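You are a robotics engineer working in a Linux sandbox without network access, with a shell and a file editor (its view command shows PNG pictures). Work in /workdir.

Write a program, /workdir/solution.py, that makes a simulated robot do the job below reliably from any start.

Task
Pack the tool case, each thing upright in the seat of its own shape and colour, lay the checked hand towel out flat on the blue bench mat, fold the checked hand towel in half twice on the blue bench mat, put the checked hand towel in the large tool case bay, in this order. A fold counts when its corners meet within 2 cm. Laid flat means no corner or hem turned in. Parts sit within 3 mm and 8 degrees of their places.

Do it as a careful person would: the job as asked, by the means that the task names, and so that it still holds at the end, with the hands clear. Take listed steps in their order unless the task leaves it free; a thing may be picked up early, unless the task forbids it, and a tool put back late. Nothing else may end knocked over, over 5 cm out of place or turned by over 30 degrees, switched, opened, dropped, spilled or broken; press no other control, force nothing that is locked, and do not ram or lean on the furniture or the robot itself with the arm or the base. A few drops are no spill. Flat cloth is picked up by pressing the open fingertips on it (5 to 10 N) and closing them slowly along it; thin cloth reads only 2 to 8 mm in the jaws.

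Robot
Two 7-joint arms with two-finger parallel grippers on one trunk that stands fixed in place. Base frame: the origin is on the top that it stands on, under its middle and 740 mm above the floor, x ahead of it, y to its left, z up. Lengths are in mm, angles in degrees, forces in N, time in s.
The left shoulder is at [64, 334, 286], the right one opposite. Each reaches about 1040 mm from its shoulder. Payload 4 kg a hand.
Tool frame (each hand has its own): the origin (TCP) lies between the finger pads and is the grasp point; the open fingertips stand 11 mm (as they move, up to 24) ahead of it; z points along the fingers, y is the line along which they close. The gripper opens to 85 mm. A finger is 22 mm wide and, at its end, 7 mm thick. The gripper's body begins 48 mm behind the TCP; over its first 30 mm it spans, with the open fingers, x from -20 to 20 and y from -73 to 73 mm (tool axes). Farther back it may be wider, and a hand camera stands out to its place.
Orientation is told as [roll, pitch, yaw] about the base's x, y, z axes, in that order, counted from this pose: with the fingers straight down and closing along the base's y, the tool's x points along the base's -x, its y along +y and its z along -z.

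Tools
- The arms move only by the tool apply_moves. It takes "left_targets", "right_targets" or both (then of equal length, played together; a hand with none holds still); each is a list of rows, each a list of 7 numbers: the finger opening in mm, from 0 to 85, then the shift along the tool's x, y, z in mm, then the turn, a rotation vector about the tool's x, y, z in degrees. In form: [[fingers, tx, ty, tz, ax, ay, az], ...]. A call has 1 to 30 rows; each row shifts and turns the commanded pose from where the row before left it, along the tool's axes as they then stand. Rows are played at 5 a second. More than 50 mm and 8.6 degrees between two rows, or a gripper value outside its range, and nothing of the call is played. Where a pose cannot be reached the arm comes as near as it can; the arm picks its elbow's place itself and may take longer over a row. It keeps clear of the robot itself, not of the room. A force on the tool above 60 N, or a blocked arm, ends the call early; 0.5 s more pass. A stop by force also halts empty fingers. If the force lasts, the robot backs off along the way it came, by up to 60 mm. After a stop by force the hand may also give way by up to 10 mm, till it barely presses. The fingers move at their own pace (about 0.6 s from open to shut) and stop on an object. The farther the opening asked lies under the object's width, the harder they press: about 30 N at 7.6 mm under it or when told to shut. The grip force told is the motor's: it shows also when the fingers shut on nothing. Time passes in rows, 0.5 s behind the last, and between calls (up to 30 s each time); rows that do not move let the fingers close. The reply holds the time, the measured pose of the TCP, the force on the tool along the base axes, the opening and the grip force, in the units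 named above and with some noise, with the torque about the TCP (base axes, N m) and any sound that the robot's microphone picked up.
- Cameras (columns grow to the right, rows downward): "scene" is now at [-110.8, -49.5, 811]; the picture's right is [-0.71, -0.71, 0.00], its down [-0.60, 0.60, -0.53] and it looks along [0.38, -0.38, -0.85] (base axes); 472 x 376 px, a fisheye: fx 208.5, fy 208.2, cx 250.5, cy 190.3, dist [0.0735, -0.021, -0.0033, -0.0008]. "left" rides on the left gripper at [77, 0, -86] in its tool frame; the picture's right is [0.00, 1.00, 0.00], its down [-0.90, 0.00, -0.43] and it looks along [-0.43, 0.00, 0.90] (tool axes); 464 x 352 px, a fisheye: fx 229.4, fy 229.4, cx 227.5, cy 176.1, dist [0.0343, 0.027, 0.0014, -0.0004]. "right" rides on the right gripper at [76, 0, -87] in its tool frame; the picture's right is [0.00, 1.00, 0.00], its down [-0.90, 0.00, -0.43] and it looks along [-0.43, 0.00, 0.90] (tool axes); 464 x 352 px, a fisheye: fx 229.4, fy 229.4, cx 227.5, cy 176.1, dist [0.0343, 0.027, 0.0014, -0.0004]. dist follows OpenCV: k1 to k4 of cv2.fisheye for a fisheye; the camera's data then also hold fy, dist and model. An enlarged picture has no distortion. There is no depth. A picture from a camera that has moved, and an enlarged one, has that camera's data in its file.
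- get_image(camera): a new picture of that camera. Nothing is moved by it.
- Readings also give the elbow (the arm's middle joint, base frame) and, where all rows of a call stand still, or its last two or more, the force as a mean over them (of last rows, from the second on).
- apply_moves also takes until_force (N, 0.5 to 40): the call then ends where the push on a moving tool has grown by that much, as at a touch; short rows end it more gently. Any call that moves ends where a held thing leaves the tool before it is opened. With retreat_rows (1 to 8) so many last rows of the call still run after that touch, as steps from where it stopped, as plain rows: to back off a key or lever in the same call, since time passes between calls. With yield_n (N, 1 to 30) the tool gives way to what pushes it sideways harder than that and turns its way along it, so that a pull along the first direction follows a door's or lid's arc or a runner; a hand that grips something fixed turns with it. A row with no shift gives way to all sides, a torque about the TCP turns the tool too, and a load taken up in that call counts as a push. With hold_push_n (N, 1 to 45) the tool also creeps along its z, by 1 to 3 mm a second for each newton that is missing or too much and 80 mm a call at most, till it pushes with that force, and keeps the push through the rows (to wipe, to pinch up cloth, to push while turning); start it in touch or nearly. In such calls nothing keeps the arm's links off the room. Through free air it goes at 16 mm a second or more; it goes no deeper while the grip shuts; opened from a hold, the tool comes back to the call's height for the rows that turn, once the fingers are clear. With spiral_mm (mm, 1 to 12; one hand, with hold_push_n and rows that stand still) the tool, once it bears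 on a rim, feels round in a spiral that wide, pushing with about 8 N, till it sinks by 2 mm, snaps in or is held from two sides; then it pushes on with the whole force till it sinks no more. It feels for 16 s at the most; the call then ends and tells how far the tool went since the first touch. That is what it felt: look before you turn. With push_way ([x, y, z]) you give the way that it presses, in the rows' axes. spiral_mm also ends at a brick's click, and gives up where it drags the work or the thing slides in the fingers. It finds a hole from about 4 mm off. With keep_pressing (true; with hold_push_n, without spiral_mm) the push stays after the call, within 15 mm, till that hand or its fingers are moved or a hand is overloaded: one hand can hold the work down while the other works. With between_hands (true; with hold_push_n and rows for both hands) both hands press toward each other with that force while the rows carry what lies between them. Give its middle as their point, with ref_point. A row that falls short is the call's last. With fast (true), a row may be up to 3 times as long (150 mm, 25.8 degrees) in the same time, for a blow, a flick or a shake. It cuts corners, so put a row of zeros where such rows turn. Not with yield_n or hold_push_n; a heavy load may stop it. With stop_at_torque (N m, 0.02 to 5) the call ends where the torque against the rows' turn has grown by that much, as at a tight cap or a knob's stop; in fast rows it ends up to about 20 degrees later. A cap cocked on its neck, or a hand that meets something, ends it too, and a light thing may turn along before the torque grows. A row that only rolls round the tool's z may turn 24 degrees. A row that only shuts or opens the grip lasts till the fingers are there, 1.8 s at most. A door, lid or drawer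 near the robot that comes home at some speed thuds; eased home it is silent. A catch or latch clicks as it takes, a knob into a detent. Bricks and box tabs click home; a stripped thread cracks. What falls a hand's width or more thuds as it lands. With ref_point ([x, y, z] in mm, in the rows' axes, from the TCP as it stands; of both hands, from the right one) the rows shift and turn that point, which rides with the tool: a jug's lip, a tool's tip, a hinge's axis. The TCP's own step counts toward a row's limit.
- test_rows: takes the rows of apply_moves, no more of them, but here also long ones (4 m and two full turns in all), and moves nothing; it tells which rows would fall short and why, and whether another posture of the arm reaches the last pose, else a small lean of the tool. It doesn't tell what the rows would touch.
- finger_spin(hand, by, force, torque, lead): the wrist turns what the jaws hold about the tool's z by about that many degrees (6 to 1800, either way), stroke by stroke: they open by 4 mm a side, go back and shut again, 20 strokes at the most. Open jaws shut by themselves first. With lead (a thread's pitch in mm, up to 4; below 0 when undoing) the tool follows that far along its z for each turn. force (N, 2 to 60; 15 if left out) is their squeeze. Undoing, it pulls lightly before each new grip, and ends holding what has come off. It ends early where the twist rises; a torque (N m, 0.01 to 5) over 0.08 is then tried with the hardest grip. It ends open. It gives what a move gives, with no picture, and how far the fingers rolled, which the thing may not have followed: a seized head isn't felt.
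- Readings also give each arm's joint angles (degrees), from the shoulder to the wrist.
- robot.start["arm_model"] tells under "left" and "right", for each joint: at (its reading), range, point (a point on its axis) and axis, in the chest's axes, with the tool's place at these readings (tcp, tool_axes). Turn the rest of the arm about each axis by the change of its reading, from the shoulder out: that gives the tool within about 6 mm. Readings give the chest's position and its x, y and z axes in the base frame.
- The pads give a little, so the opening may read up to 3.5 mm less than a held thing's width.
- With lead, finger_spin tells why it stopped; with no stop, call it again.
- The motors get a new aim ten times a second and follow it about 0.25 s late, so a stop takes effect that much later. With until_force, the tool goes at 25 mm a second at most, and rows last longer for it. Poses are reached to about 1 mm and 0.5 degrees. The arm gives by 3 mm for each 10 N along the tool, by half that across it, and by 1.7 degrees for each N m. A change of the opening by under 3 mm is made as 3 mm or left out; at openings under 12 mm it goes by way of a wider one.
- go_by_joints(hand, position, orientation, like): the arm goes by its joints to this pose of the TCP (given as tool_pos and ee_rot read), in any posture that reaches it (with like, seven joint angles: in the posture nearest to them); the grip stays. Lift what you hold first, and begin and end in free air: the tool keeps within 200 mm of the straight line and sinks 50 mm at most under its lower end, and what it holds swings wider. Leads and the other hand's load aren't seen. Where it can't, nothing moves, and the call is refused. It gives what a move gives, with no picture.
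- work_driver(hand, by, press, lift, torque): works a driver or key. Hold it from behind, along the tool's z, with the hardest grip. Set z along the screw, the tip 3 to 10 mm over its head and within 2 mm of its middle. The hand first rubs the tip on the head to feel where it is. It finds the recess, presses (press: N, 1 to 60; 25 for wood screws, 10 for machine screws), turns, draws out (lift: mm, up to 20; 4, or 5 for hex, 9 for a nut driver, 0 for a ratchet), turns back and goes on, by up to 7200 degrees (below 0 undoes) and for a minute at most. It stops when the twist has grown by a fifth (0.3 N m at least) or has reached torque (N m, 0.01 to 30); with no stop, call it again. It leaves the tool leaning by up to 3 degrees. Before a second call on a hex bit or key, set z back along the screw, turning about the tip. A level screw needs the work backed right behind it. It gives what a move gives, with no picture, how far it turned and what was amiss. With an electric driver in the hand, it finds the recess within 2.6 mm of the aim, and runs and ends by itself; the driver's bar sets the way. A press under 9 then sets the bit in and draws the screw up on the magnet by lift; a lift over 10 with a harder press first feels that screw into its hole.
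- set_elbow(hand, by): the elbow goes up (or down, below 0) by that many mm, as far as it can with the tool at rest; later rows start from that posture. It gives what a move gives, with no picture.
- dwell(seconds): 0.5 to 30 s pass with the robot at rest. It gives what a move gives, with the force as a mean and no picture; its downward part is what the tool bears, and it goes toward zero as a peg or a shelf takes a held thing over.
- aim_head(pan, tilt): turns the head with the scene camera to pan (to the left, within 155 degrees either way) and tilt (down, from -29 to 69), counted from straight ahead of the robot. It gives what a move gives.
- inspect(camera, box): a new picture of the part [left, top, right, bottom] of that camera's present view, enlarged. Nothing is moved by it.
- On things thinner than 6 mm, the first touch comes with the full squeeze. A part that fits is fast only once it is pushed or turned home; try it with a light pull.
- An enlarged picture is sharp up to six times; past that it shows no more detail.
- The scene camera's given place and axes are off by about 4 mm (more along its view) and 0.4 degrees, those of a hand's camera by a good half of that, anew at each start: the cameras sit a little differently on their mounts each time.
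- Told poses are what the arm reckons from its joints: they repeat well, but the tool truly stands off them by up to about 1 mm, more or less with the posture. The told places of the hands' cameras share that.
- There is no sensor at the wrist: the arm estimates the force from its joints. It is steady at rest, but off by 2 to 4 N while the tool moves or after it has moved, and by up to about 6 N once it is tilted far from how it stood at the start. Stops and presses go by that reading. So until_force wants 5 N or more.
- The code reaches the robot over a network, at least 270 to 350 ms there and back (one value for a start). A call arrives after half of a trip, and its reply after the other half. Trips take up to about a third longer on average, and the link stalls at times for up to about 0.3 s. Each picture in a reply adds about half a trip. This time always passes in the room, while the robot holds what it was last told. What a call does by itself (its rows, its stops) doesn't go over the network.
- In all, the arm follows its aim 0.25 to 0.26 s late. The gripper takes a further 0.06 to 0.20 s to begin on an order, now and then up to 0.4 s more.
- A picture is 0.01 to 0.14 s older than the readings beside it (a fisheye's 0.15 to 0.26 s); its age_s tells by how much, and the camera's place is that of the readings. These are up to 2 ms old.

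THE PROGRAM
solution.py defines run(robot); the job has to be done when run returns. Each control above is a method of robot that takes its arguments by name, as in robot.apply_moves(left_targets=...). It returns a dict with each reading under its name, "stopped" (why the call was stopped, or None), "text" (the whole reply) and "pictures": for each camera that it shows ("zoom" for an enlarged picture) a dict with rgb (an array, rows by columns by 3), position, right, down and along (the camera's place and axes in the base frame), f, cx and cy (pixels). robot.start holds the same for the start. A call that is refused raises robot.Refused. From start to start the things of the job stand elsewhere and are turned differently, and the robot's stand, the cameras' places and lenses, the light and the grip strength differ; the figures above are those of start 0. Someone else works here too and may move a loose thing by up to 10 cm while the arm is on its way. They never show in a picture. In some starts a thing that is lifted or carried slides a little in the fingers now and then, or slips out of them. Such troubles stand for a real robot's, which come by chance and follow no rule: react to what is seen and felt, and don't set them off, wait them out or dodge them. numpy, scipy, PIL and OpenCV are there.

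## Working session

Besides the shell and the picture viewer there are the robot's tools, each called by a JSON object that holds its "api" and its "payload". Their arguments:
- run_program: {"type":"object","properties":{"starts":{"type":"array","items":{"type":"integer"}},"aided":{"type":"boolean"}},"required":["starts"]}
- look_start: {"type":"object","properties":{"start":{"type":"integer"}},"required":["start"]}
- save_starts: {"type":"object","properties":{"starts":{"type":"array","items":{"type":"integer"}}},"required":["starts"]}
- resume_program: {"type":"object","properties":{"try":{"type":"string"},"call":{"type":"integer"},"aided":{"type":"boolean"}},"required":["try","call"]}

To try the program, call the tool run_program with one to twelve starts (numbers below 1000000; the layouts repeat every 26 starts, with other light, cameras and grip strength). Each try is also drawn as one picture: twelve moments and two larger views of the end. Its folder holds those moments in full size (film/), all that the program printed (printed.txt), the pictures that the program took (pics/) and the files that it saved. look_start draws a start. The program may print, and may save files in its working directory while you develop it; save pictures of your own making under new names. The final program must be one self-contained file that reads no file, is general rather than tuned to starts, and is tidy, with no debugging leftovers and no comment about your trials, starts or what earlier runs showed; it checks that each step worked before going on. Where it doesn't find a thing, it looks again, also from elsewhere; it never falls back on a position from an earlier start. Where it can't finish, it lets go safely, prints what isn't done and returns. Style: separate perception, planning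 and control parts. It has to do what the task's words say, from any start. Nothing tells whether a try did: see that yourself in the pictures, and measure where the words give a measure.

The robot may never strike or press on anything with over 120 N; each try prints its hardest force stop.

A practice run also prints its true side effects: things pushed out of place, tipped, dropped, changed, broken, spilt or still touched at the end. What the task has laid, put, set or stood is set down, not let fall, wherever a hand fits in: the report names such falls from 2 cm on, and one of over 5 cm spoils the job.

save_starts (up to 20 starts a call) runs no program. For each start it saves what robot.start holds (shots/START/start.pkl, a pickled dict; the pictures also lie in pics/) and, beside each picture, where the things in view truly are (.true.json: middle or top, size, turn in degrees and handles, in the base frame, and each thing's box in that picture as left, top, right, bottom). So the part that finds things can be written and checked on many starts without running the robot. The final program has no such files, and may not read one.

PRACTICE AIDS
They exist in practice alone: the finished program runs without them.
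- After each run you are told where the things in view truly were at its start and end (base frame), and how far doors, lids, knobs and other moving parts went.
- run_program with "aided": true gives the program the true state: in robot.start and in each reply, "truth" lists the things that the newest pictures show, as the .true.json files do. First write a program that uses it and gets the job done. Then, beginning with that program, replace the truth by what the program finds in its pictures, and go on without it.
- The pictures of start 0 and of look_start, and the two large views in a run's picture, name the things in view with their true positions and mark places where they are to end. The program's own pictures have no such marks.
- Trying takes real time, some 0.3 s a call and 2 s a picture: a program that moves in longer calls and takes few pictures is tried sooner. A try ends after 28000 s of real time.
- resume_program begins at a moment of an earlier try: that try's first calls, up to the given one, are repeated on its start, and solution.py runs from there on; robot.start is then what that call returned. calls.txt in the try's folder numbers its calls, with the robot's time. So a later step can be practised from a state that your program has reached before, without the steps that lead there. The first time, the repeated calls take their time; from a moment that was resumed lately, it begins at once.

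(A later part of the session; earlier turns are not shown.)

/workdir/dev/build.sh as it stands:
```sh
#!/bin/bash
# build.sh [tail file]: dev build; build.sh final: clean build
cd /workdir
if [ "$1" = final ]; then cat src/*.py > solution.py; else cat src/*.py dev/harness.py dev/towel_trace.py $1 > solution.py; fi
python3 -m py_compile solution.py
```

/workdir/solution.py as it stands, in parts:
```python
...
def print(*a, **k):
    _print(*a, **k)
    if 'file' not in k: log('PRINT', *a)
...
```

```bash
cd /workdir; cat src/d_towel_see.py src/f_towel_plan.py
```

```text
# =============================================================================
# Perception: the towel
# =============================================================================

TOWEL_LENGTH, TOWEL_WIDTH, STRIPE = 393.0, 271.0, 8.0
TOWEL_DIAGONAL = float(np.hypot(TOWEL_LENGTH, TOWEL_WIDTH))
ALONG, ACROSS = np.eye(2)


def redness(rgb):
    return np.log(rgb[..., 0] + 12) - np.log(rgb[..., 1] + 12)


def towel_mask(plan, mat):
    """The largest patch of red checks, with the pale stripes between and beside them."""
    rgb = plan.blur(plan.rgb, 0.6 * plan.step)
    red = plan.opened((hue_likeness(rgb, 0, 17, 0.4) > 0.5) & plan.seen, 3)
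    near = cv2.dilate(red.astype(np.uint8), plan.disc(2 * STRIPE + 4)) > 0
    pink = redness(rgb) > max(redness(plan.view.bench).item(), 0.0) + 0.1
    on_mat = (mat.beyond(plan.grid) < -4) & (chroma(rgb)[..., 0] > -0.2)
    mask = plan.closed(red | plan.opened(near & (pink | on_mat) & plan.seen, 4), 1.6 * STRIPE)
    patches = plan.blobs(mask, 1500)
    return plan.filled(patches[0]) if patches else None


@dataclass(eq=False)
class Tip:
    """A point of the towel's outline, the two sides that run from it, and how like hems they are."""
    at: np.ndarray
    sides: np.ndarray
    hems: np.ndarray

    @property
    def inward(self):
        return unit(heading(self.sides.sum(0)))

    @property
    def angle(self):
        return np.degrees(np.arccos(np.clip(self.sides[0] @ self.sides[1], -1, 1)))

    @property
    def sure(self):
        """0 to 1: how likely this is a corner of the towel and not of a fold."""
        square = ramp(abs(self.angle - 88), 35, 12)
        return float(max(self.hems.min() * (0.6 + 0.4 * square), 0.45 * self.hems.max() * ramp(self.angle, 100, 65)))


class Cloth:
    """The towel as it is seen from above."""

    def __init__(self, plan, mask):
        self.plan, self.mask = plan, mask
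        ring = plan.blobs(mask, 0)[0]
        ring = ring if cv2.contourArea(ring.astype(np.float32), True) > 0 else ring[::-1]
        ring = gaussian_filter1d(ring, 1.5 / plan.step, axis=0, mode="wrap")
        run = np.r_[0, np.cumsum(norm(np.diff(ring, axis=0)))]
        self.outline = np.stack([np.interp(np.arange(0, run[-1], 2.0), run, column) for column in ring.T], -1)
        self.middle = plan.grid[mask].mean(0)
        self.spread = area(self.outline) / (TOWEL_LENGTH * TOWEL_WIDTH)
        around = cv2.dilate(mask.astype(np.uint8), plan.disc(3 * plan.step)) > 0
        self.whole = plan.seen[around].all() and around[1:-1, 1:-1].sum() == around.sum()

    @staticmethod
    def find(view, middle, size, mat, z=8.0):
        plan = Plan(view, middle, size, z, float(np.clip(size / 500, 1.0, 3.0)))
        mask = towel_mask(plan, mat)
        return None if mask is None else Cloth(plan, mask)

    def covers(self, points):
        return self.plan.sample(self.mask, points) > 0.5

    def corners(self, way):
        """The corners of an outline with four straight sides, anticlockwise; the first side runs about this way."""
        middle, _, _, yaw = rectangle(self.outline)
        yaw = heading(way) + wrap(yaw - heading(way), 90)
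        lines = []
        for quarter in range(4):
            x, y = turned(self.outline - middle, -yaw - 90 * quarter).T
            side = self.outline[(np.abs(x) < 0.85 * x.max()) & (y < 0.6 * y.min())]
            lines.append(cv2.fitLine(side.astype(np.float32), cv2.DIST_L1, 0, 0.01, 0.01).reshape(2, 2))
        return np.array([point + way * np.linalg.solve(np.stack([way, -other_way], 1), other - point)[0]
                         for (way, point), (other_way, other) in zip(lines, np.roll(lines, 1, 0))], float)

    def depth_to_edge(self, near, inward):
        """How far inward of a point the outline is met; None where it isn't to be seen."""
        depths = np.arange(-50.0, 50.0, 0.5)
        lines = near + np.outer(depths, inward) + np.arange(-8, 9, 2)[:, None, None] * turned(inward, 90)
        on, seen = self.covers(lines), self.plan.sample(self.plan.seen, lines) > 0.5
        found = [depths[first] for first, row in zip(on.argmax(1), seen) if first > 8 and row[first - 8]]
        return np.median(found) if len(found) >= 5 else None

    def turned_in(self, corner):
        """How far the outline stays short of a corner."""
        return norm(self.outline - corner).min()

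    def long_sides(self, least_spread):
        """The ends of both long sides of a towel that is all but spread; the cloth lies to the left of each."""
        if self.spread < least_spread:
            return []
        corners = self.corners(unit(rectangle(self.outline)[3]))
        sides = np.stack([unit(heading(np.roll(corners, step, 0) - corners)) for step in (1, -1)], 1)
        tips = [Tip(corner, pair, np.ones(2)) for corner, pair in zip(corners, sides)]
        return [tips[:2], tips[2:]]

    def neatness(self, a, b):
        """Up to 3: how straight and full a long side is, and how square its corners are."""
        sure = sum(max((tip.sure for tip in self.tips if norm(tip.at - end.at) < 18), default=0.0) for end in (a, b))
        short = abs(norm(b.at - a.at) - TOWEL_LENGTH) / 20 + (self.turned_in(a.at) + self.turned_in(b.at)) / 15
        return sure + self.hem_between(a.at, b.at, a.sides[1]) - short

    def lies_flat(self):
        """Whether the outline is the towel's full rectangle, with no corner or hem turned in."""
        if self.spread < 0.95:
            return False
        corners = self.corners(ALONG)
        short = [TOWEL_LENGTH, TOWEL_WIDTH] - norm(np.roll(corners, -1, 0) - corners).reshape(2, 2)
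        return bool(np.all(short < [13, 5])) and max(self.turned_in(corner) for corner in corners) < 8.5

    def lies_folded(self, length, width):
        """Whether the outline is a filled rectangle of about this size."""
        corners = self.corners(ALONG)
        sides = norm(np.roll(corners, -1, 0) - corners).reshape(2, 2)
        over = sides[:, np.argsort(-sides.sum(0))] - [length, width]
        return bool(np.all((over > -12) & (over < 13))) and area(self.outline) > 0.93 * area(corners)

    def lies_on(self, mat):
        return mat.beyond(self.outline).max() < 0

    @cached_property
    def stripes(self):
        """The slope of the pattern at each cell; none at the outline."""
        plan = self.plan
        smooth = plan.blur(redness(plan.rgb), 1.3)
        inner = cv2.erode(self.mask.astype(np.uint8), plan.disc(7))
        return np.dstack(np.gradient(smooth)[::-1]) * inner[..., None]

    def runs_with_stripes(self, points, way):
        """0 to 1: whether the stripes at these points run this way, as they do beside a hem."""
        slopes = self.plan.sample(self.stripes, points).reshape(-1, 2)
        weight, off = norm(slopes) ** 2, wrap(heading(slopes) - heading(way) - 90, 180)
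        return float(ramp(weight @ np.exp(-(off / 14) ** 2) / (weight.sum() + 1e-6), 0.1, 0.3))

    def hem_between(self, start, end, inward):
        """How much of the way between two points the stripes run along it."""
        line = np.linspace(start, end, 120)
        band = line + np.arange(4.0, 34.0, 2.0)[:, None, None] * inward
        return np.mean([self.runs_with_stripes(part, end - start) for part in np.split(band, 6, axis=1)])

    @cached_property
    def tips(self):
        ring, count = self.outline, len(self.outline)
        back, ahead = np.roll(ring, 13, 0) - ring, np.roll(ring, -13, 0) - ring
        angle = (heading(back) - heading(ahead)) % 360
        tips = []
        for index in np.flatnonzero((angle < 132) & (angle == minimum_filter1d(angle, 17, mode="wrap"))):
            sides, hems = [], []
            for sign in (-1, 1):
                side = ring[(index + sign * np.arange(3, 22)) % count]
                way = unit(heading(side[-7:].mean(0) - side[:7].mean(0)))
                inside = side + np.arange(4.0, 28.0, 1.5)[:, None, None] * turned(way, 90 * sign)
                sides.append(way)
                hems.append(self.runs_with_stripes(inside, way))
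            tips.append(Tip(ring[index], np.array(sides), np.array(hems)))
        return tips


# =============================================================================
# Planning: where to pinch the towel, and how to lay it
# =============================================================================

PINCH_OPENING, PINCH_DEPTH = 40.0, 15.5
FLAT_OFFSET = 14.0  # from the mat's middle, away from the right arm, so that the left one reaches the near hem


@dataclass(eq=False)
class Pinch:
    """A place to gather the cloth, the way that the gathered ridge runs, and the tip that it goes by."""
    at: np.ndarray
    ridge: float
    tip: Tip = None
    opening: float = PINCH_OPENING


@dataclass(eq=False)
class Hold:
    """One or two pinches to hang the towel from; body is the way in which it lies from them."""
    name: str
    pinches: list
    body: np.ndarray
    worth: float


PINCH_PLACES = ((20.0, PINCH_DEPTH), (26.0, 30.0), (40.0, PINCH_DEPTH), (45.0, 32.0))


def corner_pinch(cloth, tip, attempt):
    """A pinch beside a corner, or across it where it is folded to a narrow point."""
    if tip.angle < 62:
        return Pinch(tip.at + (25 + 12 * (attempt % 3)) * tip.inward, heading(tip.inward), tip)
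    along = tip.sides[np.argmax(tip.hems)]
    return hem_pinch(cloth, tip, along, turned(along, 90) * np.sign(tip.inward @ turned(along, 90)), attempt)


def hem_pinch(cloth, tip, along, body, attempt, beyond=0.0):
    """A pinch on a hem near a tip: at first with the outer finger just off the cloth, then at other places."""
    inset, depth = PINCH_PLACES[attempt % len(PINCH_PLACES)]
    depths = np.arange(-25.0, 30.0)
    line = tip.at + (inset + beyond) * along + np.outer(depths, body)
    on = cloth.covers(line)
    return Pinch(line[np.argmax(on) if on.any() else 25] + depth * body, heading(along), tip)


def holds(cloth, mat, missed=(), done=()):
    """The ways to pick the towel up that should open it further, the most promising first.

    missed lists the places at which pinches have come to nothing, done the names of the holds made so far.
    A hold that has been made lately is worth less. Laying the towel over on its other face opens a tucked hem.
    """
    def misses(*tips):
        return sum(norm(tip.at - place) < 30 for tip in tips for place in missed)

    def lately(word):
        return sum(word in name for name in done[-6:])

    def repeats(word):
        return next((count for count, name in enumerate(reversed(done)) if word not in name), len(done))

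    found = []
    for a, b in cloth.long_sides(0.80):
        way, turned_in = unit(heading(b.at - a.at)), [cloth.turned_in(tip.at) for tip in (a, b)]
        pinches = [hem_pinch(cloth, tip, sign * way, turned(way, 90), misses(tip), 1.4 * max(0.0, missing - 8))
                   for tip, sign, missing in zip((a, b), (1, -1), turned_in)]
        worth = cloth.neatness(a, b) - misses(a, b) - 0.35 * sum("side" in name for name in done[-9:])
        if way[0] > 0:
            found.append(Hold("near side", pinches, turned(way, 90), worth + 4.5 - 1.5 * lately("near side")))
        else:
            found.append(Hold("far side", pinches, turned(way, 90), 
                              worth + 6 - 2.5 * repeats("far side") - 1.5 * max(0, repeats("far") - 1)))
            found.append(Hold("side, over", pinches, turned(way, -90), worth + 4.8 - 1.5 * lately("side, over")))
    for a, b in permutations(cloth.tips, 2):
        gap, way = norm(b.at - a.at), unit(heading(b.at - a.at))
        side = np.argmax(a.sides @ way)
        body = turned(way, 90) * np.sign(a.sides[1 - side] @ turned(way, 90))
        if -65 < gap - TOWEL_LENGTH < 18 and a.sides[side] @ way > 0.85 and cloth.spread < 0.88:
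            pinches = [hem_pinch(cloth, tip, sign * way, body, misses(tip) + lately("hem") // 3)
                       for tip, sign in ((a, 1), (b, -1))]
            on_top = ramp(cloth.hem_between(a.at, b.at, body), 0.4, 0.92)
            worth = 4 * on_top + 0.5 * a.sure + 0.2 * b.sure + 0.4 * ramp(b.angle, 118, 95) - abs(gap - 385) / 100
            edge = "near" if body[1] > 0 else "far"
            worth -= misses(a, b) + 0.4 * repeats("hem") + 0.3 * lately("hem") + 1.8 * repeats(edge)
            found.append(Hold(edge + " hem", pinches, body, worth))
        if gap > TOWEL_LENGTH + 15 and way[0] > 0:
            pinches = [corner_pinch(cloth, tip, misses(tip) + lately("diagonal") // 2) for tip in (a, b)]
            worth = 1.5 + ramp(gap, TOWEL_LENGTH, TOWEL_DIAGONAL) + (a.sure + b.sure) / 4
            worth -= 0.5 * misses(a, b) + 0.3 * (repeats("diagonal") + lately("diagonal"))
            found.append(Hold("diagonal", pinches, turned(way, -90), worth))
    for tip in cloth.tips:
        worth = tip.sure + norm(tip.at - cloth.middle) / 500 + 0.2 * ramp(tip.angle, 120, 70) - 0.3 * misses(tip)
        held_last = repeats("corner") and tip.at[0] < cloth.outline[:, 0].min() + 40
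        pinch = corner_pinch(cloth, tip, misses(tip) + repeats("corner") // 2)
        found.append(Hold("corner", [pinch], tip.inward, worth - 0.6 * held_last))
    found += [Hold("heap", [Pinch(cloth.middle, ridge, opening=60.0)], ALONG, -1.0) for ridge in (0, 90)]
    return sorted(found, key=lambda hold: -hold.worth)


def peelings(cloth, loose):
    """Holds on the top layer alone of a towel that is folded amiss; loose tells the ways to its free corners."""
    corners = [cloth.outline[np.argmax(cloth.outline @ way)] for way in loose]
    body = -unit(heading(np.sum(loose, 0)))
    return [Hold("peel", [Pinch(corner - inset * np.array(way), 0.0) for corner, way in zip(corners, loose)], body, 9.0)
            for inset in (28.0, 45.0)]


@dataclass(eq=False)
class Laying:
    """Hanging cloth is let down along a slope, so that it trails flat behind the hands.

    drag is how far its free end is drawn along, brush how far it is first brushed along on a gentler
    slope, lead how far the wrists then lean ahead, and low how high the fingertips stay at the end.
    """
    trailing: np.ndarray
    hang: float
    drag: float
    brush: float = 0.0
    lead: float = 0.0
    low: float = 4.0
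    clear: float = 25.0

    def path(self, start, end):
        """Three poses up from a pinch, till the cloth hangs free, and five down to the end."""
        def before_end(distance, height, lead=0.0):
            point = end.tips()
            return Pose.by_tips(point[:2] + distance * self.trailing, point[2] + height, end.psi,
                                end.lean + lead * self.trailing)

        start, touch = start.but(grip=0), self.hang + self.drag
        top = before_end(touch + 20, self.hang + self.clear)
        return [start.shifted(z=20), start.but(at=(start.at + top.at) / 2).but(z=0.85 * top.at[2] - 20), top,
                before_end(touch + 20, self.hang + 0.4 * self.clear), before_end(touch, self.hang),
                before_end(touch - self.brush, self.hang - self.brush / 4, self.lead / 2),
                before_end(18, 16 + self.low, self.lead), before_end(0, self.low, self.lead)]


def spreading(hold, mat):
    """Where a hold's pinches are set down, and how.

    Beside the right arm there is no room to begin, so what trails toward it ends beyond the mat.
    """
    if len(hold.pinches) == 1:
        return [mat.outward([-230, 32])], Laying(unit(12.0), TOWEL_DIAGONAL, 90.0)
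    span = hold.pinches[1].at - hold.pinches[0].at
    if hold.name == "diagonal":
        row, laying = 258, Laying(-ACROSS, 238.0, 25.0)
    elif hold.body @ turned(span, 90) > 0:
        row, laying = FLAT_OFFSET - TOWEL_WIDTH / 2 + 24, Laying(ACROSS, TOWEL_WIDTH - 14, 68.0, low=10.0)
    else:
        row, laying = 285, Laying(-ACROSS, TOWEL_WIDTH - 14, 35.0, low=10.0)
    return [mat.outward([side * norm(span) / 2, row]) for side in (-1, 1)], laying


def sliding(cloth, mat):
    """Where the hands press beside the near hem, and where to, to draw a spread towel onto the mat; or None."""
    for a, b in cloth.long_sides(0.84):
        yaw, slides = heading(b.at - a.at), {}
        for hand, tip, side in zip(HANDS, (a, b), (-1, 1)):
            inset = np.array([-side * 36.0, 20.0])
            corner = [side * norm(b.at - a.at) / 2, FLAT_OFFSET - TOWEL_WIDTH / 2]
            slides[hand] = (tip.at + turned(inset, yaw), mat.outward(corner + inset))
        draw = min((start - end)[1] for start, end in slides.values())
        if abs(yaw) < 20 and draw > 30 and max(cloth.turned_in(tip.at) for tip in (a, b)) < 14:
            return slides
    return None


def corner_presses(cloth):
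    """Both hands' poses on the near corners and on the far ones, each with the way out through its corner."""
    corners = cloth.corners(ALONG)
    outward = unit(heading(sum(unit(heading(corners - np.roll(corners, step, 0))) for step in (1, -1))))
    poses = [Pose.by_tips(corner - 6 * way, MAT.height + 2 + lean / 6, 270.0, -lean * ACROSS, 8.0)
             for corner, way, lean in zip(corners, outward, (20, 0, 0, 0))]
    return [{hand: (poses[index], outward[index]) for hand, index in zip(HANDS, pair)} for pair in ((0, 1), (3, 2))]


@dataclass(eq=False)
class EdgeHold:
    """A place on an edge of the cloth, and how a hand stands to it: the fingers' middle is depth inside."""
    edge: np.ndarray
    inward: np.ndarray
    depth: float
    psi: float
    opening: float
    lean: np.ndarray = (0.0, 0.0)

    def pose(self):
        dip = 11 * np.sin(np.radians(norm(np.array(self.lean))))
        return Pose.by_tips(self.edge + self.depth * self.inward, MAT.height + 2 + dip, self.psi, self.lean, self.opening)


def first_fold(cloth):
    """The towel is lifted by the middles of its short edges, so that its halves hang side by side."""
    corners = cloth.corners(ALONG)
    left, right = (corners[ends].mean(0) for ends in ([0, 3], [1, 2]))
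    way = unit(heading(right - left))
    return {"left": EdgeHold(left, way, 10.0, heading(way) + 180, PINCH_OPENING),
            "right": EdgeHold(right, -way, 12.0, heading(way) + 180, PINCH_OPENING)}


def first_laying(holds, mat):
    """The strip is laid with its fold on the far side."""
    half = norm(holds["right"].pose().at - holds["left"].pose().at) / 2
    ends = {hand: Pose.by_tips(mat.outward([side * half, 118]), MAT.height, 180.0) for hand, side in zip(HANDS, (-1, 1))}
    return ends, Laying(-ACROSS, (TOWEL_WIDTH - PINCH_OPENING) / 2, 60.0, 65.0, 30.0, 8.0)


def second_fold(cloth):
    """The strip is lifted by the middle of its hems; spine_hold tells the left hand's place."""
    corners = cloth.corners(ALONG)
    way = unit(heading(corners[1] - corners[0] + corners[2] - corners[3]))
    inward, middle = turned(way, 90), corners.mean(0)
    edge = middle + inward * ((corners[:2].mean(0) - middle) @ inward)
    return EdgeHold(edge, inward, 15.0, heading(way) + 270, PINCH_OPENING)


def spine_hold(hems):
    """The hold across the strip from its hems. The left wrist leans away, to leave the right hand room."""
    return replace(hems, depth=TOWEL_WIDTH / 2 - 14, lean=-30 * hems.inward)


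def second_laying(apart, mat):
    """The packet is laid with its closed end toward the left arm."""
    left = mat.outward([-175, 130])
    ends = {"left": Pose.by_tips(left, MAT.height + 5, 270.0, -30 * ACROSS),
            "right": Pose.by_tips(left - apart * ACROSS, MAT.height, 270.0)}
    return ends, Laying(ALONG, (TOWEL_LENGTH - PINCH_OPENING) / 2, 55.0, 60.0, 30.0, 9.0, 28.0)


STOW = dict(push=24.0, grip=25.0, off=5.0, inset=56.0, opening=72.0, back=30.0, end=42.0, low=12.0)


def packet_hold(cloth):
    """A deep hold on the closed end of the folded towel, with the outer finger just off it."""
    corners = cloth.corners(ALONG)
    inward = unit(heading(corners[1] - corners[0]))
    return EdgeHold(corners[0] + STOW["inset"] * turned(inward, 90), inward, STOW["opening"] / 2 - STOW["off"],
                    heading(inward) + 270, STOW["opening"], 4 * inward)


def into_bay(start, inward, case):
    """The way up and round, and the way in: the packet is trailed over the bench and the wall, which keeps its corners out."""
    along = unit(wrap(case.body.yaw, 180))
    way, hang, back = turned(along, 90), 160.0, STOW["back"]
    middle = case.bay_middle() - (TOWEL_WIDTH / 4 - STOW["inset"]) * along

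    def at_bay(distance, z, lean):
        return Pose.by_tips(middle + distance * way, z, heading(along) + 180, lean * way)

    def lifted(distance, z):
        return Pose.by_tips(start.tips()[:2] + distance * inward, z, start.psi)

    return ([lifted(0, 25), lifted(50, 0.75 * hang), lifted(140, hang + 50),
             at_bay(-230, hang + 70, back / 2).shifted(*(-80 * along)), at_bay(-335, hang + 50, back)],
            [at_bay(-335, 115, back), at_bay(-240, 85, back), at_bay(-110, 72, back), at_bay(-30, 55, back),
             at_bay(25, 32, back / 2), at_bay(STOW["end"], CASE_FLOOR + STOW["low"], 0)])
```

```bash
cd /workdir && wc -l src/*.py && dev/build.sh final && python3 -c "import ast;ast.parse(open('solution.py').read());print('ok')" && cat src/h_pack.py
```

```text
   205 src/a_base.py
   192 src/b_see.py
   247 src/c_things.py
   204 src/c_tumbled.py
   166 src/d_towel_see.py
   176 src/e_plan.py
   129 src/e_righting.py
   259 src/f_towel_plan.py
   151 src/g_control.py
   425 src/h_pack.py
   216 src/i_towel.py
    62 src/j_fold.py
    44 src/k_towel_job.py
    14 src/z_run.py
  2490 total
ok


# =============================================================================
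# The job: finding the way round the bench, and packing the case
# =============================================================================

class Bench:
    """What has been seen on the bench. The right hand works at the case."""

    def __init__(self, arms):
        self.arms = arms
        self.mat = self.case = None

    def find_mat(self):
        for pan in (None, -45, 0, -90, 45, 90):
            if pan is not None:
                self.arms.robot.aim_head(pan=pan, tilt=55)
            view = self.arms.wide_view("scene")
            mat = find_large(view, MAT, (0, 0), 2000)
            if mat:
                mat = fit_thing(view, mat, 10.0, 4.0)
                yaw = mat.yaw + (180 if mat.at @ unit(mat.yaw) < 0 else 0)
                self.arms.set_frame(yaw)
                self.mat = replace(mat, at=turned(mat.at, -yaw), yaw=0.0)
                return
        raise Trouble("the blue mat is not to be seen")

    def park(self, hand):
        """Draw a hand back, high up before its shoulder."""
        arms, reach = self.arms, self.arms.reach[hand]
        spot = at_height(reach.shoulder[:2] + (260, 20 if hand == "left" else -30), 330)
        if norm(arms.pose(hand).at - spot) > 10:
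            arms.go({hand: over(arms.pose(hand), reach.unwound(Pose(spot, 180.0, grip=arms.grip[hand])), 100)})
        arms.raise_elbow(hand)

    def go_to_look(self, spot, z, psi=180.0, hand="right"):
        """Bring the hand's camera to look down on a spot; False if it can't get there."""
        arms, reach = self.arms, self.arms.reach[hand]
        pose = reach.eased(reach.unwound(Pose(at_height(spot, z), psi, grip=arms.grip[hand])))
        path = over(arms.pose(hand), pose)
        if not arms.can({hand: path}):
            return False
        arms.go({hand: path})
        arms.raise_elbow(hand)
        return True

    def find_case(self):
        """Find the case and its seats; seeing them from all sides also shows how the camera sits."""
        arms = self.arms
        for offset in ((300, -75), (450, -75), (300, 75), (0, -200)):
            if not self.go_to_look(self.mat.outward(offset), 330, 270):
                continue
            view = arms.wide_view("right")
            body = find_large(view, CASE, view.position[:2], 1000)
            seats = find_seats(view, body) if body else {}
            if len(seats) >= 3:
                break
        else:
            raise Trouble("the tool case is not to be seen")
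        overview, middle = view, np.mean([seat.at for seat in seats.values()], 0)
        seats.update(find_seats(arms.close_view("right", middle, 160, CASE_FLOOR), body))
        sights = []
        for offset, z, psi in (((0, 0), 150, 270), ((-25, 60), 110, 190), ((-25, -60), 110, 170), ((0, 0), 150, 90)):
            if self.go_to_look(middle + offset, z, psi):
                view = arms.close_view("right", middle + offset, z, CASE_FLOOR)
                sights.append((view, {kind: fit_seat(view, seat, 6.0) for kind, seat in seats.items()
                                      if shows_seat(view, seat)}))
        error, middles = mount_error(sights)
        arms.camera_error["right"] = error
        overview = overview.corrected(error)
        self.mat = fit_thing(overview, self.mat, 15.0, 2.5)
        self.case = Case(fit_thing(overview, body, 15.0, 4.0),
                         {kind: replace(seats[kind], at=at) for kind, at in middles.items()})

    def find_case_again(self):
        """Look where the case has got to."""
        case = self.case
        if not self.go_to_look(case.body.at - (110, 40), 330, 270):
            raise Trouble("the case is out of reach")
        view = self.arms.wide_view("right")
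        body = find_large(view, CASE, case.body.at, 700)
        if not body:
            raise Trouble("the case is not to be seen")
        body = fit_thing(view, body, 15.0, 4.0)
        case.body = replace(body, yaw=case.body.yaw + wrap(body.yaw - case.body.yaw, 180))
        seats = [seat for kind, seat in find_seats(view, body).items()
                 if kind in case.layout and norm(seat.at - case.seat(kind).at) < 15]
        if seats:
            case.follow(seats)

    def foot_at(self, point):
        if self.case.body.beyond(point) < 0:
            return CASE_FLOOR
        return MAT.height if self.mat.beyond(point) < 0 else 0.0


class Packer:
    """Packs the parts into their seats, one by one, and checks each.

    A part is loose (it stands upright at a known place), astray (it was last near a spot, in any attitude) or packed.
    """

    def __init__(self, bench):
        self.bench, self.arms, self.reach = bench, bench.arms, bench.arms.reach["right"]
        self.loose, self.astray, self.packed = {}, {}, set()
        self.rescuer = Rescuer(self)
        self.look_ways = cycle((180.0, 230.0, 130.0))

    def run(self):
        wanted = [kind for kind in KINDS if kind in self.bench.case.layout]
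        tries = dict.fromkeys(wanted, 0)
        self.search(wanted)
        while left := [kind for kind in wanted if kind not in self.packed and tries[kind] < 14]:
            kind = min(left, key=lambda kind: self.awkwardness(kind) + 2 * tries[kind])
            tries[kind] += 1
            try:
                (self.rescuer.step if kind in self.astray else self.pack)(kind)
            except Trouble as trouble:
                print(f"{kind.name}: {trouble}")
                in_hand = Placed(kind, self.arms.pose("right").at[:2])
                self.astray[kind] = self.astray.get(kind) or self.loose.pop(kind, in_hand)
                self.let_go()

    # ---- looking for parts

    def search_spots(self):
        """Lines of spots along the bench, from the case toward the robot."""
        mat, case = self.bench.mat, self.bench.case.body
        far = mat.inward(case.at)[0] + CASE.length / 2 - 70
        spots = [mat.outward([x, y]) for y in (-MAT.width / 2 - 65, -70, 90)
                 for x in np.arange(far, -MAT.length / 2, -165)]
        return [spot for spot in spots if spot[0] > self.reach.shoulder[0] + 100]

    def search(self, kinds, near=None):
        """Look along the bench, or outward from a place, till these parts are found."""
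        for kind in kinds:
            self.loose.pop(kind, None)
        spots = self.search_spots()
        if near is not None:
            spots = [near] + sorted(spots, key=lambda spot: norm(spot - near))
        psi = next(self.look_ways)
        for spot in spots:
            if all(kind in self.loose and self.loose[kind].score > 0.55 for kind in kinds):
                return
            if self.bench.go_to_look(spot, 200, psi):
                self.note_parts(self.arms.close_view("right", spot, 140), kinds, spot, 340)

    def note_parts(self, view, kinds, spot, size):
        def ruled_out(part):
            seat = self.bench.case.seat(part.kind)
            taken = [other for other in self.things_but(part.kind) if other.kind.hue is not None
                     or other.kind in self.packed or other.score > part.score]
            return norm(part.at - seat.at) < 12 or any(other.beyond(part.at) < 5 for other in taken)

        for kind in sorted(kinds, key=lambda kind: kind.hue is None):
            part = find_part(view, kind, spot, size, self.bench.foot_at, ruled_out)
            if part and (kind not in self.loose or part.score > self.loose[kind].score):
                self.loose[kind] = part

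    # ---- choosing what to do

    def parts_but(self, kind):
        parts = {**self.loose, **self.astray, **{other: self.bench.case.seat(other) for other in self.packed}}
        return [part for other, part in parts.items() if other is not kind]

    def things_but(self, kind):
        return self.parts_but(kind) + self.bench.case.walls()

    def awkwardness(self, kind):
        """Fallen parts go first, then low ones, so that the fingers pass over them later; hemmed-in ones wait."""
        if kind in self.astray:
            return -10.0
        if kind not in self.loose:
            return 30.0
        ways = grips(self.loose[kind], self.things_but(kind), self.reach)
        return 0.7 * KINDS.index(kind) + (ways[0].cost if ways else 25.0)

    def resting_place(self, kind):
        """A free spot on the mat, where a part can be gripped anew."""
        things = self.things_but(kind)
        return max((Placed(kind, self.bench.mat.outward([x, y]), 0.0, MAT.height) for x in (120, 40) for y in (0, 80)),
                   key=lambda spot: min(100.0, *(thing.beyond(spot.at) for thing in things)))

    def plan(self, part):
        """The best transfer that the arm can make: to the seat, or else to the mat for a new grip."""
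        things = self.things_but(part.kind)
        ways = grips(part, things, self.reach)
        found = transfers(ways, self.bench.case.seat(part.kind), things, self.reach, True)[:8]
        found += [replace(way, cost=way.cost + 3)
                  for way in transfers(ways, self.resting_place(part.kind), things, self.reach, False)[:14]]
        for transfer in sorted(found, key=lambda way: way.cost):
            grip = transfer.grip.pose
            path = over(self.arms.pose("right"), grip.backed(85)) + [grip] + carry_path(transfer, things)
            if self.arms.can({"right": path + [transfer.pose()]}):
                return transfer
        raise Trouble("no grip is in reach")

    # ---- doing it

    def pack(self, kind):
        if kind not in self.loose:
            self.search([kind])
        self.arms.raise_elbow("right")
        transfer = self.approach(kind)
        self.take(transfer)
        if not transfer.seated:
            self.lower(transfer)
            return self.release(transfer)
        aimed = self.aim_at_seat(transfer)
        if aimed and self.insert(aimed):
            self.release(aimed)
            return self.check(aimed)
        self.put_by(transfer)
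        self.bench.find_case_again()
        raise Trouble("it didn't go into its seat")

    def approach(self, kind):
        """Stand over the part, and make sure that it is still where it was."""
        for _ in range(5):
            if kind not in self.loose:
                raise Trouble("it is not to be seen")
            part = self.loose[kind]
            transfer = self.plan(part)
            self.arms.go({"right": over(self.arms.pose("right"), transfer.grip.pose.backed(85).but(grip=85))})
            view = self.arms.close_view("right", part.at, kind.length / 2 + 35, part.foot + kind.body)
            seen = find_part(view, kind, part.at, kind.length + 70, lambda at: part.foot)
            if not seen:
                self.search([kind], near=part.at)
                continue
            self.loose[kind] = seen
            turn = 0.0 if kind.round else wrap(seen.yaw - part.yaw, 180)
            if norm(seen.at - part.at) < 8 and abs(turn) < 6:
                return replace(transfer, grip=transfer.grip.moved_to(seen), turn=transfer.turn - turn)
        raise Trouble("it doesn't stay in one place")

    def take(self, transfer):
        arms, grip = self.arms, transfer.grip
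        arms.settle("right", grip.pose.shifted(z=grip.part.kind.height + 4))
        if not arms.move({"right": [grip.pose]}, 4.0, until_force=12):
            raise Trouble("the fingers came down on something")
        arms.go({"right": [grip.holding()] * 2})
        if not -6 < arms.width("right") - grip.width < 2:
            raise Trouble("the fingers did not close on it as they should")
        del self.loose[grip.part.kind]
        arms.go({"right": carry_path(transfer, self.things_but(grip.part.kind))}, 35.0)
        self.still_holding(transfer)

    def still_holding(self, transfer):
        if self.arms.width("right") < transfer.grip.width - 7:
            raise Trouble("it slipped out")

    def aim_at_seat(self, transfer):
        """The transfer as it has to be for the seat that is now seen, or None."""
        seat = transfer.place
        view = self.arms.close_view("right", seat.at, seat.kind.length / 2 + 25, CASE_FLOOR)
        seen = fit_seat(view, seat, 6.0, 4.0)
        if seen.score < 0.35:
            return None
        self.bench.case.follow([seen])
        turn = 0.0 if seat.kind.round else seen.yaw - seat.yaw
        return replace(transfer, place=seen, turn=transfer.turn + turn)

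    def lower(self, transfer):
        """Bring the part down till it touches; tells how far above its place that was."""
        arms, pose = self.arms, transfer.pose()
        near = pose.shifted(z=RIM_TOP - CASE_FLOOR + 7)
        if norm((arms.pose("right").at - pose.at)[:2]) > 5:
            arms.go({"right": [pose.but(z=max(arms.pose("right").at[2], near.at[2]))]}, 25.0)
        arms.settle("right", near)
        self.still_holding(transfer)
        arms.move({"right": [pose.shifted(z=-1.0)]}, 1.8, until_force=7)
        self.still_holding(transfer)
        return arms.pose("right").at[2] - pose.at[2]

    def insert(self, transfer):
        """Lower the part to the floor of its seat, feeling for the way past the rim."""
        psi = transfer.pose().psi
        for shift in ((0, 0), (1.8, 0), (-1.8, 0), (0, 1.5), (0, -1.5), (3.6, 0), (-3.6, 0)):
            place = replace(transfer.place, at=transfer.place.at + turned(np.array(shift, float), psi))
            short = self.lower(replace(transfer, place=place))
            if not 6 < short < 12:
                return short < 3
            self.arms.go({"right": [self.arms.pose("right").shifted(z=6)]})
        return False

    def release(self, transfer):
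        opened = self.arms.pose("right").but(grip=transfer.grip.width + 6)
        self.arms.go({"right": [opened, opened, opened.shifted(z=45)]}, 15.0)
        self.loose[transfer.place.kind] = transfer.place

    def put_by(self, transfer):
        """Stand the part that is held on the mat."""
        spot = self.resting_place(transfer.place.kind)
        aside = replace(transfer, place=replace(spot, yaw=transfer.place.yaw), seated=False)
        high = transfer.pose().at[2] + 55
        self.arms.go({"right": [self.arms.pose("right").but(z=high), aside.pose().but(z=high),
                                aside.pose().shifted(z=25)]}, 30.0)
        self.lower(aside)
        self.release(aside)

    def check(self, transfer):
        place, kind = transfer.place, transfer.place.kind
        self.arms.go({"right": [transfer.pose().backed(85).but(grip=85)]})
        view = self.arms.close_view("right", place.at, kind.length / 2 + 25, place.foot + kind.body)
        seen = fit_thing(view, place, 8.0, 10.0, RIM_TOP)
        if seen.score < 0.3 or norm(seen.at - place.at) > 3.5 or abs(seen.yaw - place.yaw) > 6:
            raise Trouble("it doesn't sit in its seat")
        del self.loose[kind]
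        self.packed.add(kind)

    def let_go(self):
        """Open the fingers a little and draw them back; what they still hold is first brought down."""
        arms = self.arms
        if arms.holds("right"):
            arms.move({"right": [arms.pose("right").but(z=15)]}, 4.0, until_force=7)
        opened = arms.pose("right").but(grip=min(85.0, arms.width("right") + 8))
        arms.move({"right": [opened] + over(opened.backed(20), opened.backed(20).but(z=max(opened.at[2], 110)))}, 25.0)
        arms.move({"right": [arms.pose("right").but(grip=85)]})


class Rescuer:
    """Finds a part that is astray, and stands it upright on the mat, a quarter turn at a time."""

    def __init__(self, packer):
        self.packer, self.bench, self.arms, self.reach = packer, packer.bench, packer.arms, packer.reach

    def step(self, kind):
        packer, bench = self.packer, self.bench
        part = self.locate(kind)
        packer.astray[kind], things = part.bounds(), packer.things_but(kind)
        upright, seat = part.placed(), bench.case.seat(kind)
        stands = part.tilt() < 7 and upright.foot < bench.foot_at(upright.at) + 3.5
        if stands and norm(upright.at - seat.at) < 3:
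            del packer.astray[kind]
            return packer.packed.add(kind)
        if stands and bench.mat.beyond(upright.corners()).max() < 0 \
                and min(thing.beyond(upright.at) for thing in things) > kind.length / 2 + 35:
            del packer.astray[kind]
            packer.loose[kind] = replace(upright, foot=MAT.height)
            return
        ways = rightings(part, packer.resting_place(kind), things, [bench.mat, *bench.case.floors()], self.reach)
        for way in ways[:40:4]:
            path = over(self.arms.pose("right"), way.pick.backed(70)) + [way.pick] + righting_path(part, way, things)
            if self.arms.can({"right": path + [way.put]}):
                return self.right(part, way, things)
        self.shove(part, things)

    # ---- finding it

    def locate(self, kind):
        """Look where the part was last, then farther off, and examine each trace of it."""
        packer, bench, arms = self.packer, self.bench, self.arms
        last, seat = packer.astray[kind].at, bench.case.seat(kind)
        examined = []
        for spot in [last, last] + sorted(packer.search_spots(), key=lambda spot: norm(spot - last)):
            if not bench.go_to_look(spot, 200, next(packer.look_ways)):
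                continue
            view = arms.close_view("right", spot, 170, 20)
            spots = traces(view, kind, spot, 400, packer.parts_but(kind) + self.look_alikes(kind))
            spots += [place for place in (last, seat.at) if norm(place - spot) < 120]
            guesses = [self.fit([view], kind, place) for place in spots if bench.mat.inward(place)[1] < MAT.width / 2]
            for guess in sorted(guesses, key=lambda guess: -guess.score)[:3]:
                if guess.score > 0.5 and all(norm(guess.middle - part.middle) > 25 for part in examined):
                    examined.append(self.examine(guess))
                    if examined[-1].score > 1.05:
                        break
            best = max(examined, key=lambda part: part.score, default=None)
            if best and best.score > kind.sure:
                return best
        raise Trouble("it is not to be seen")

    def look_alikes(self, kind):
        """Empty seats and other parts that have this part's colour."""
        packer, case = self.packer, self.bench.case
        seats = [replace(case.seat(other), kind=replace(other, body=0)) for other in case.layout if other not in packer.packed]
        return [thing for thing in seats + packer.parts_but(kind) if thing.kind.hue == kind.hue]

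    def fit(self, views, kind, spot):
        ground = min(self.bench.foot_at(spot + offset) for offset in 15 * unit(np.arange(0, 360, 90)))
        return fit_tumbled(views, kind, spot, ground, self.packer.things_but(kind), self.look_alikes(kind))

    def examine(self, guess):
        """Look at a part from above and from four sides."""
        spot, views = guess.middle[:2], []
        for turn, off, z in ((315, 125, 85), (225, 125, 85), (180, 0, 110), (135, 125, 85), (45, 125, 85)):
            psi = turn + heading(spot - self.reach.shoulder[:2])
            if self.bench.go_to_look(spot + (HAND_CAMERA[0] - off) * unit(psi), z, psi):
                views.append(self.arms.close_view("right", spot, 75, 20))
        return self.fit(views, guess.kind, spot) if len(views) > 2 else replace(guess, score=0.0)

    # ---- moving it

    def right(self, part, way, things):
        arms, astray = self.arms, self.packer.astray
        arms.go({"right": over(arms.pose("right"), way.pick.backed(70))})
        arms.settle("right", way.pick.backed(45))
        if not arms.move({"right": [way.pick]}, 4.0, until_force=12) and norm(arms.pose("right").at - way.pick.at) > 4:
            raise Trouble("the fingers came down on something")
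        arms.go({"right": [arms.pose("right").but(grip=way.put.grip)] * 2})
        if not -6 < arms.width("right") - way.width < 6:
            self.release(way.pick.grip)
            raise Trouble("the fingers did not close on it as they should")
        del astray[part.kind]
        arms.go({"right": righting_path(part, way, things)}, 30.0)
        if not arms.holds("right"):
            raise Trouble("it slipped out")
        astray[part.kind] = way.after.bounds()
        arms.move({"right": [way.put.shifted(z=-4)]}, 2.5, until_force=7)
        self.release(way.width + 10)

    def release(self, opening):
        opened = self.arms.pose("right").but(grip=opening)
        self.arms.go({"right": [opened, opened, opened.backed(45), opened.backed(45).but(z=110)]}, 20.0)
        self.arms.go({"right": [self.arms.pose("right").but(grip=85)]})

    def shove(self, part, things):
        """Slide the part clear with the fingertips on its top, or in its hole."""
        arms = self.arms
        pose, shift = shoving(part, things, self.bench.mat.at, self.reach)
        arms.go({"right": over(arms.pose("right"), pose.shifted(z=15))})
        touched = not arms.move({"right": [pose.shifted(z=part.middle[2] - pose.tips()[2])]}, 3.0, until_force=7)
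        arms.move({"right": [arms.pose("right").shifted(*shift)]}, 5.0, **(dict(hold_push_n=8) if touched else dict(until_force=9)))
        arms.go({"right": [arms.pose("right").but(z=110), arms.pose("right").but(z=110, grip=85)]})
        self.packer.astray[part.kind] = replace(part, middle=part.middle + at_height(shift, 0)).bounds()
        self.bench.find_case_again()
```

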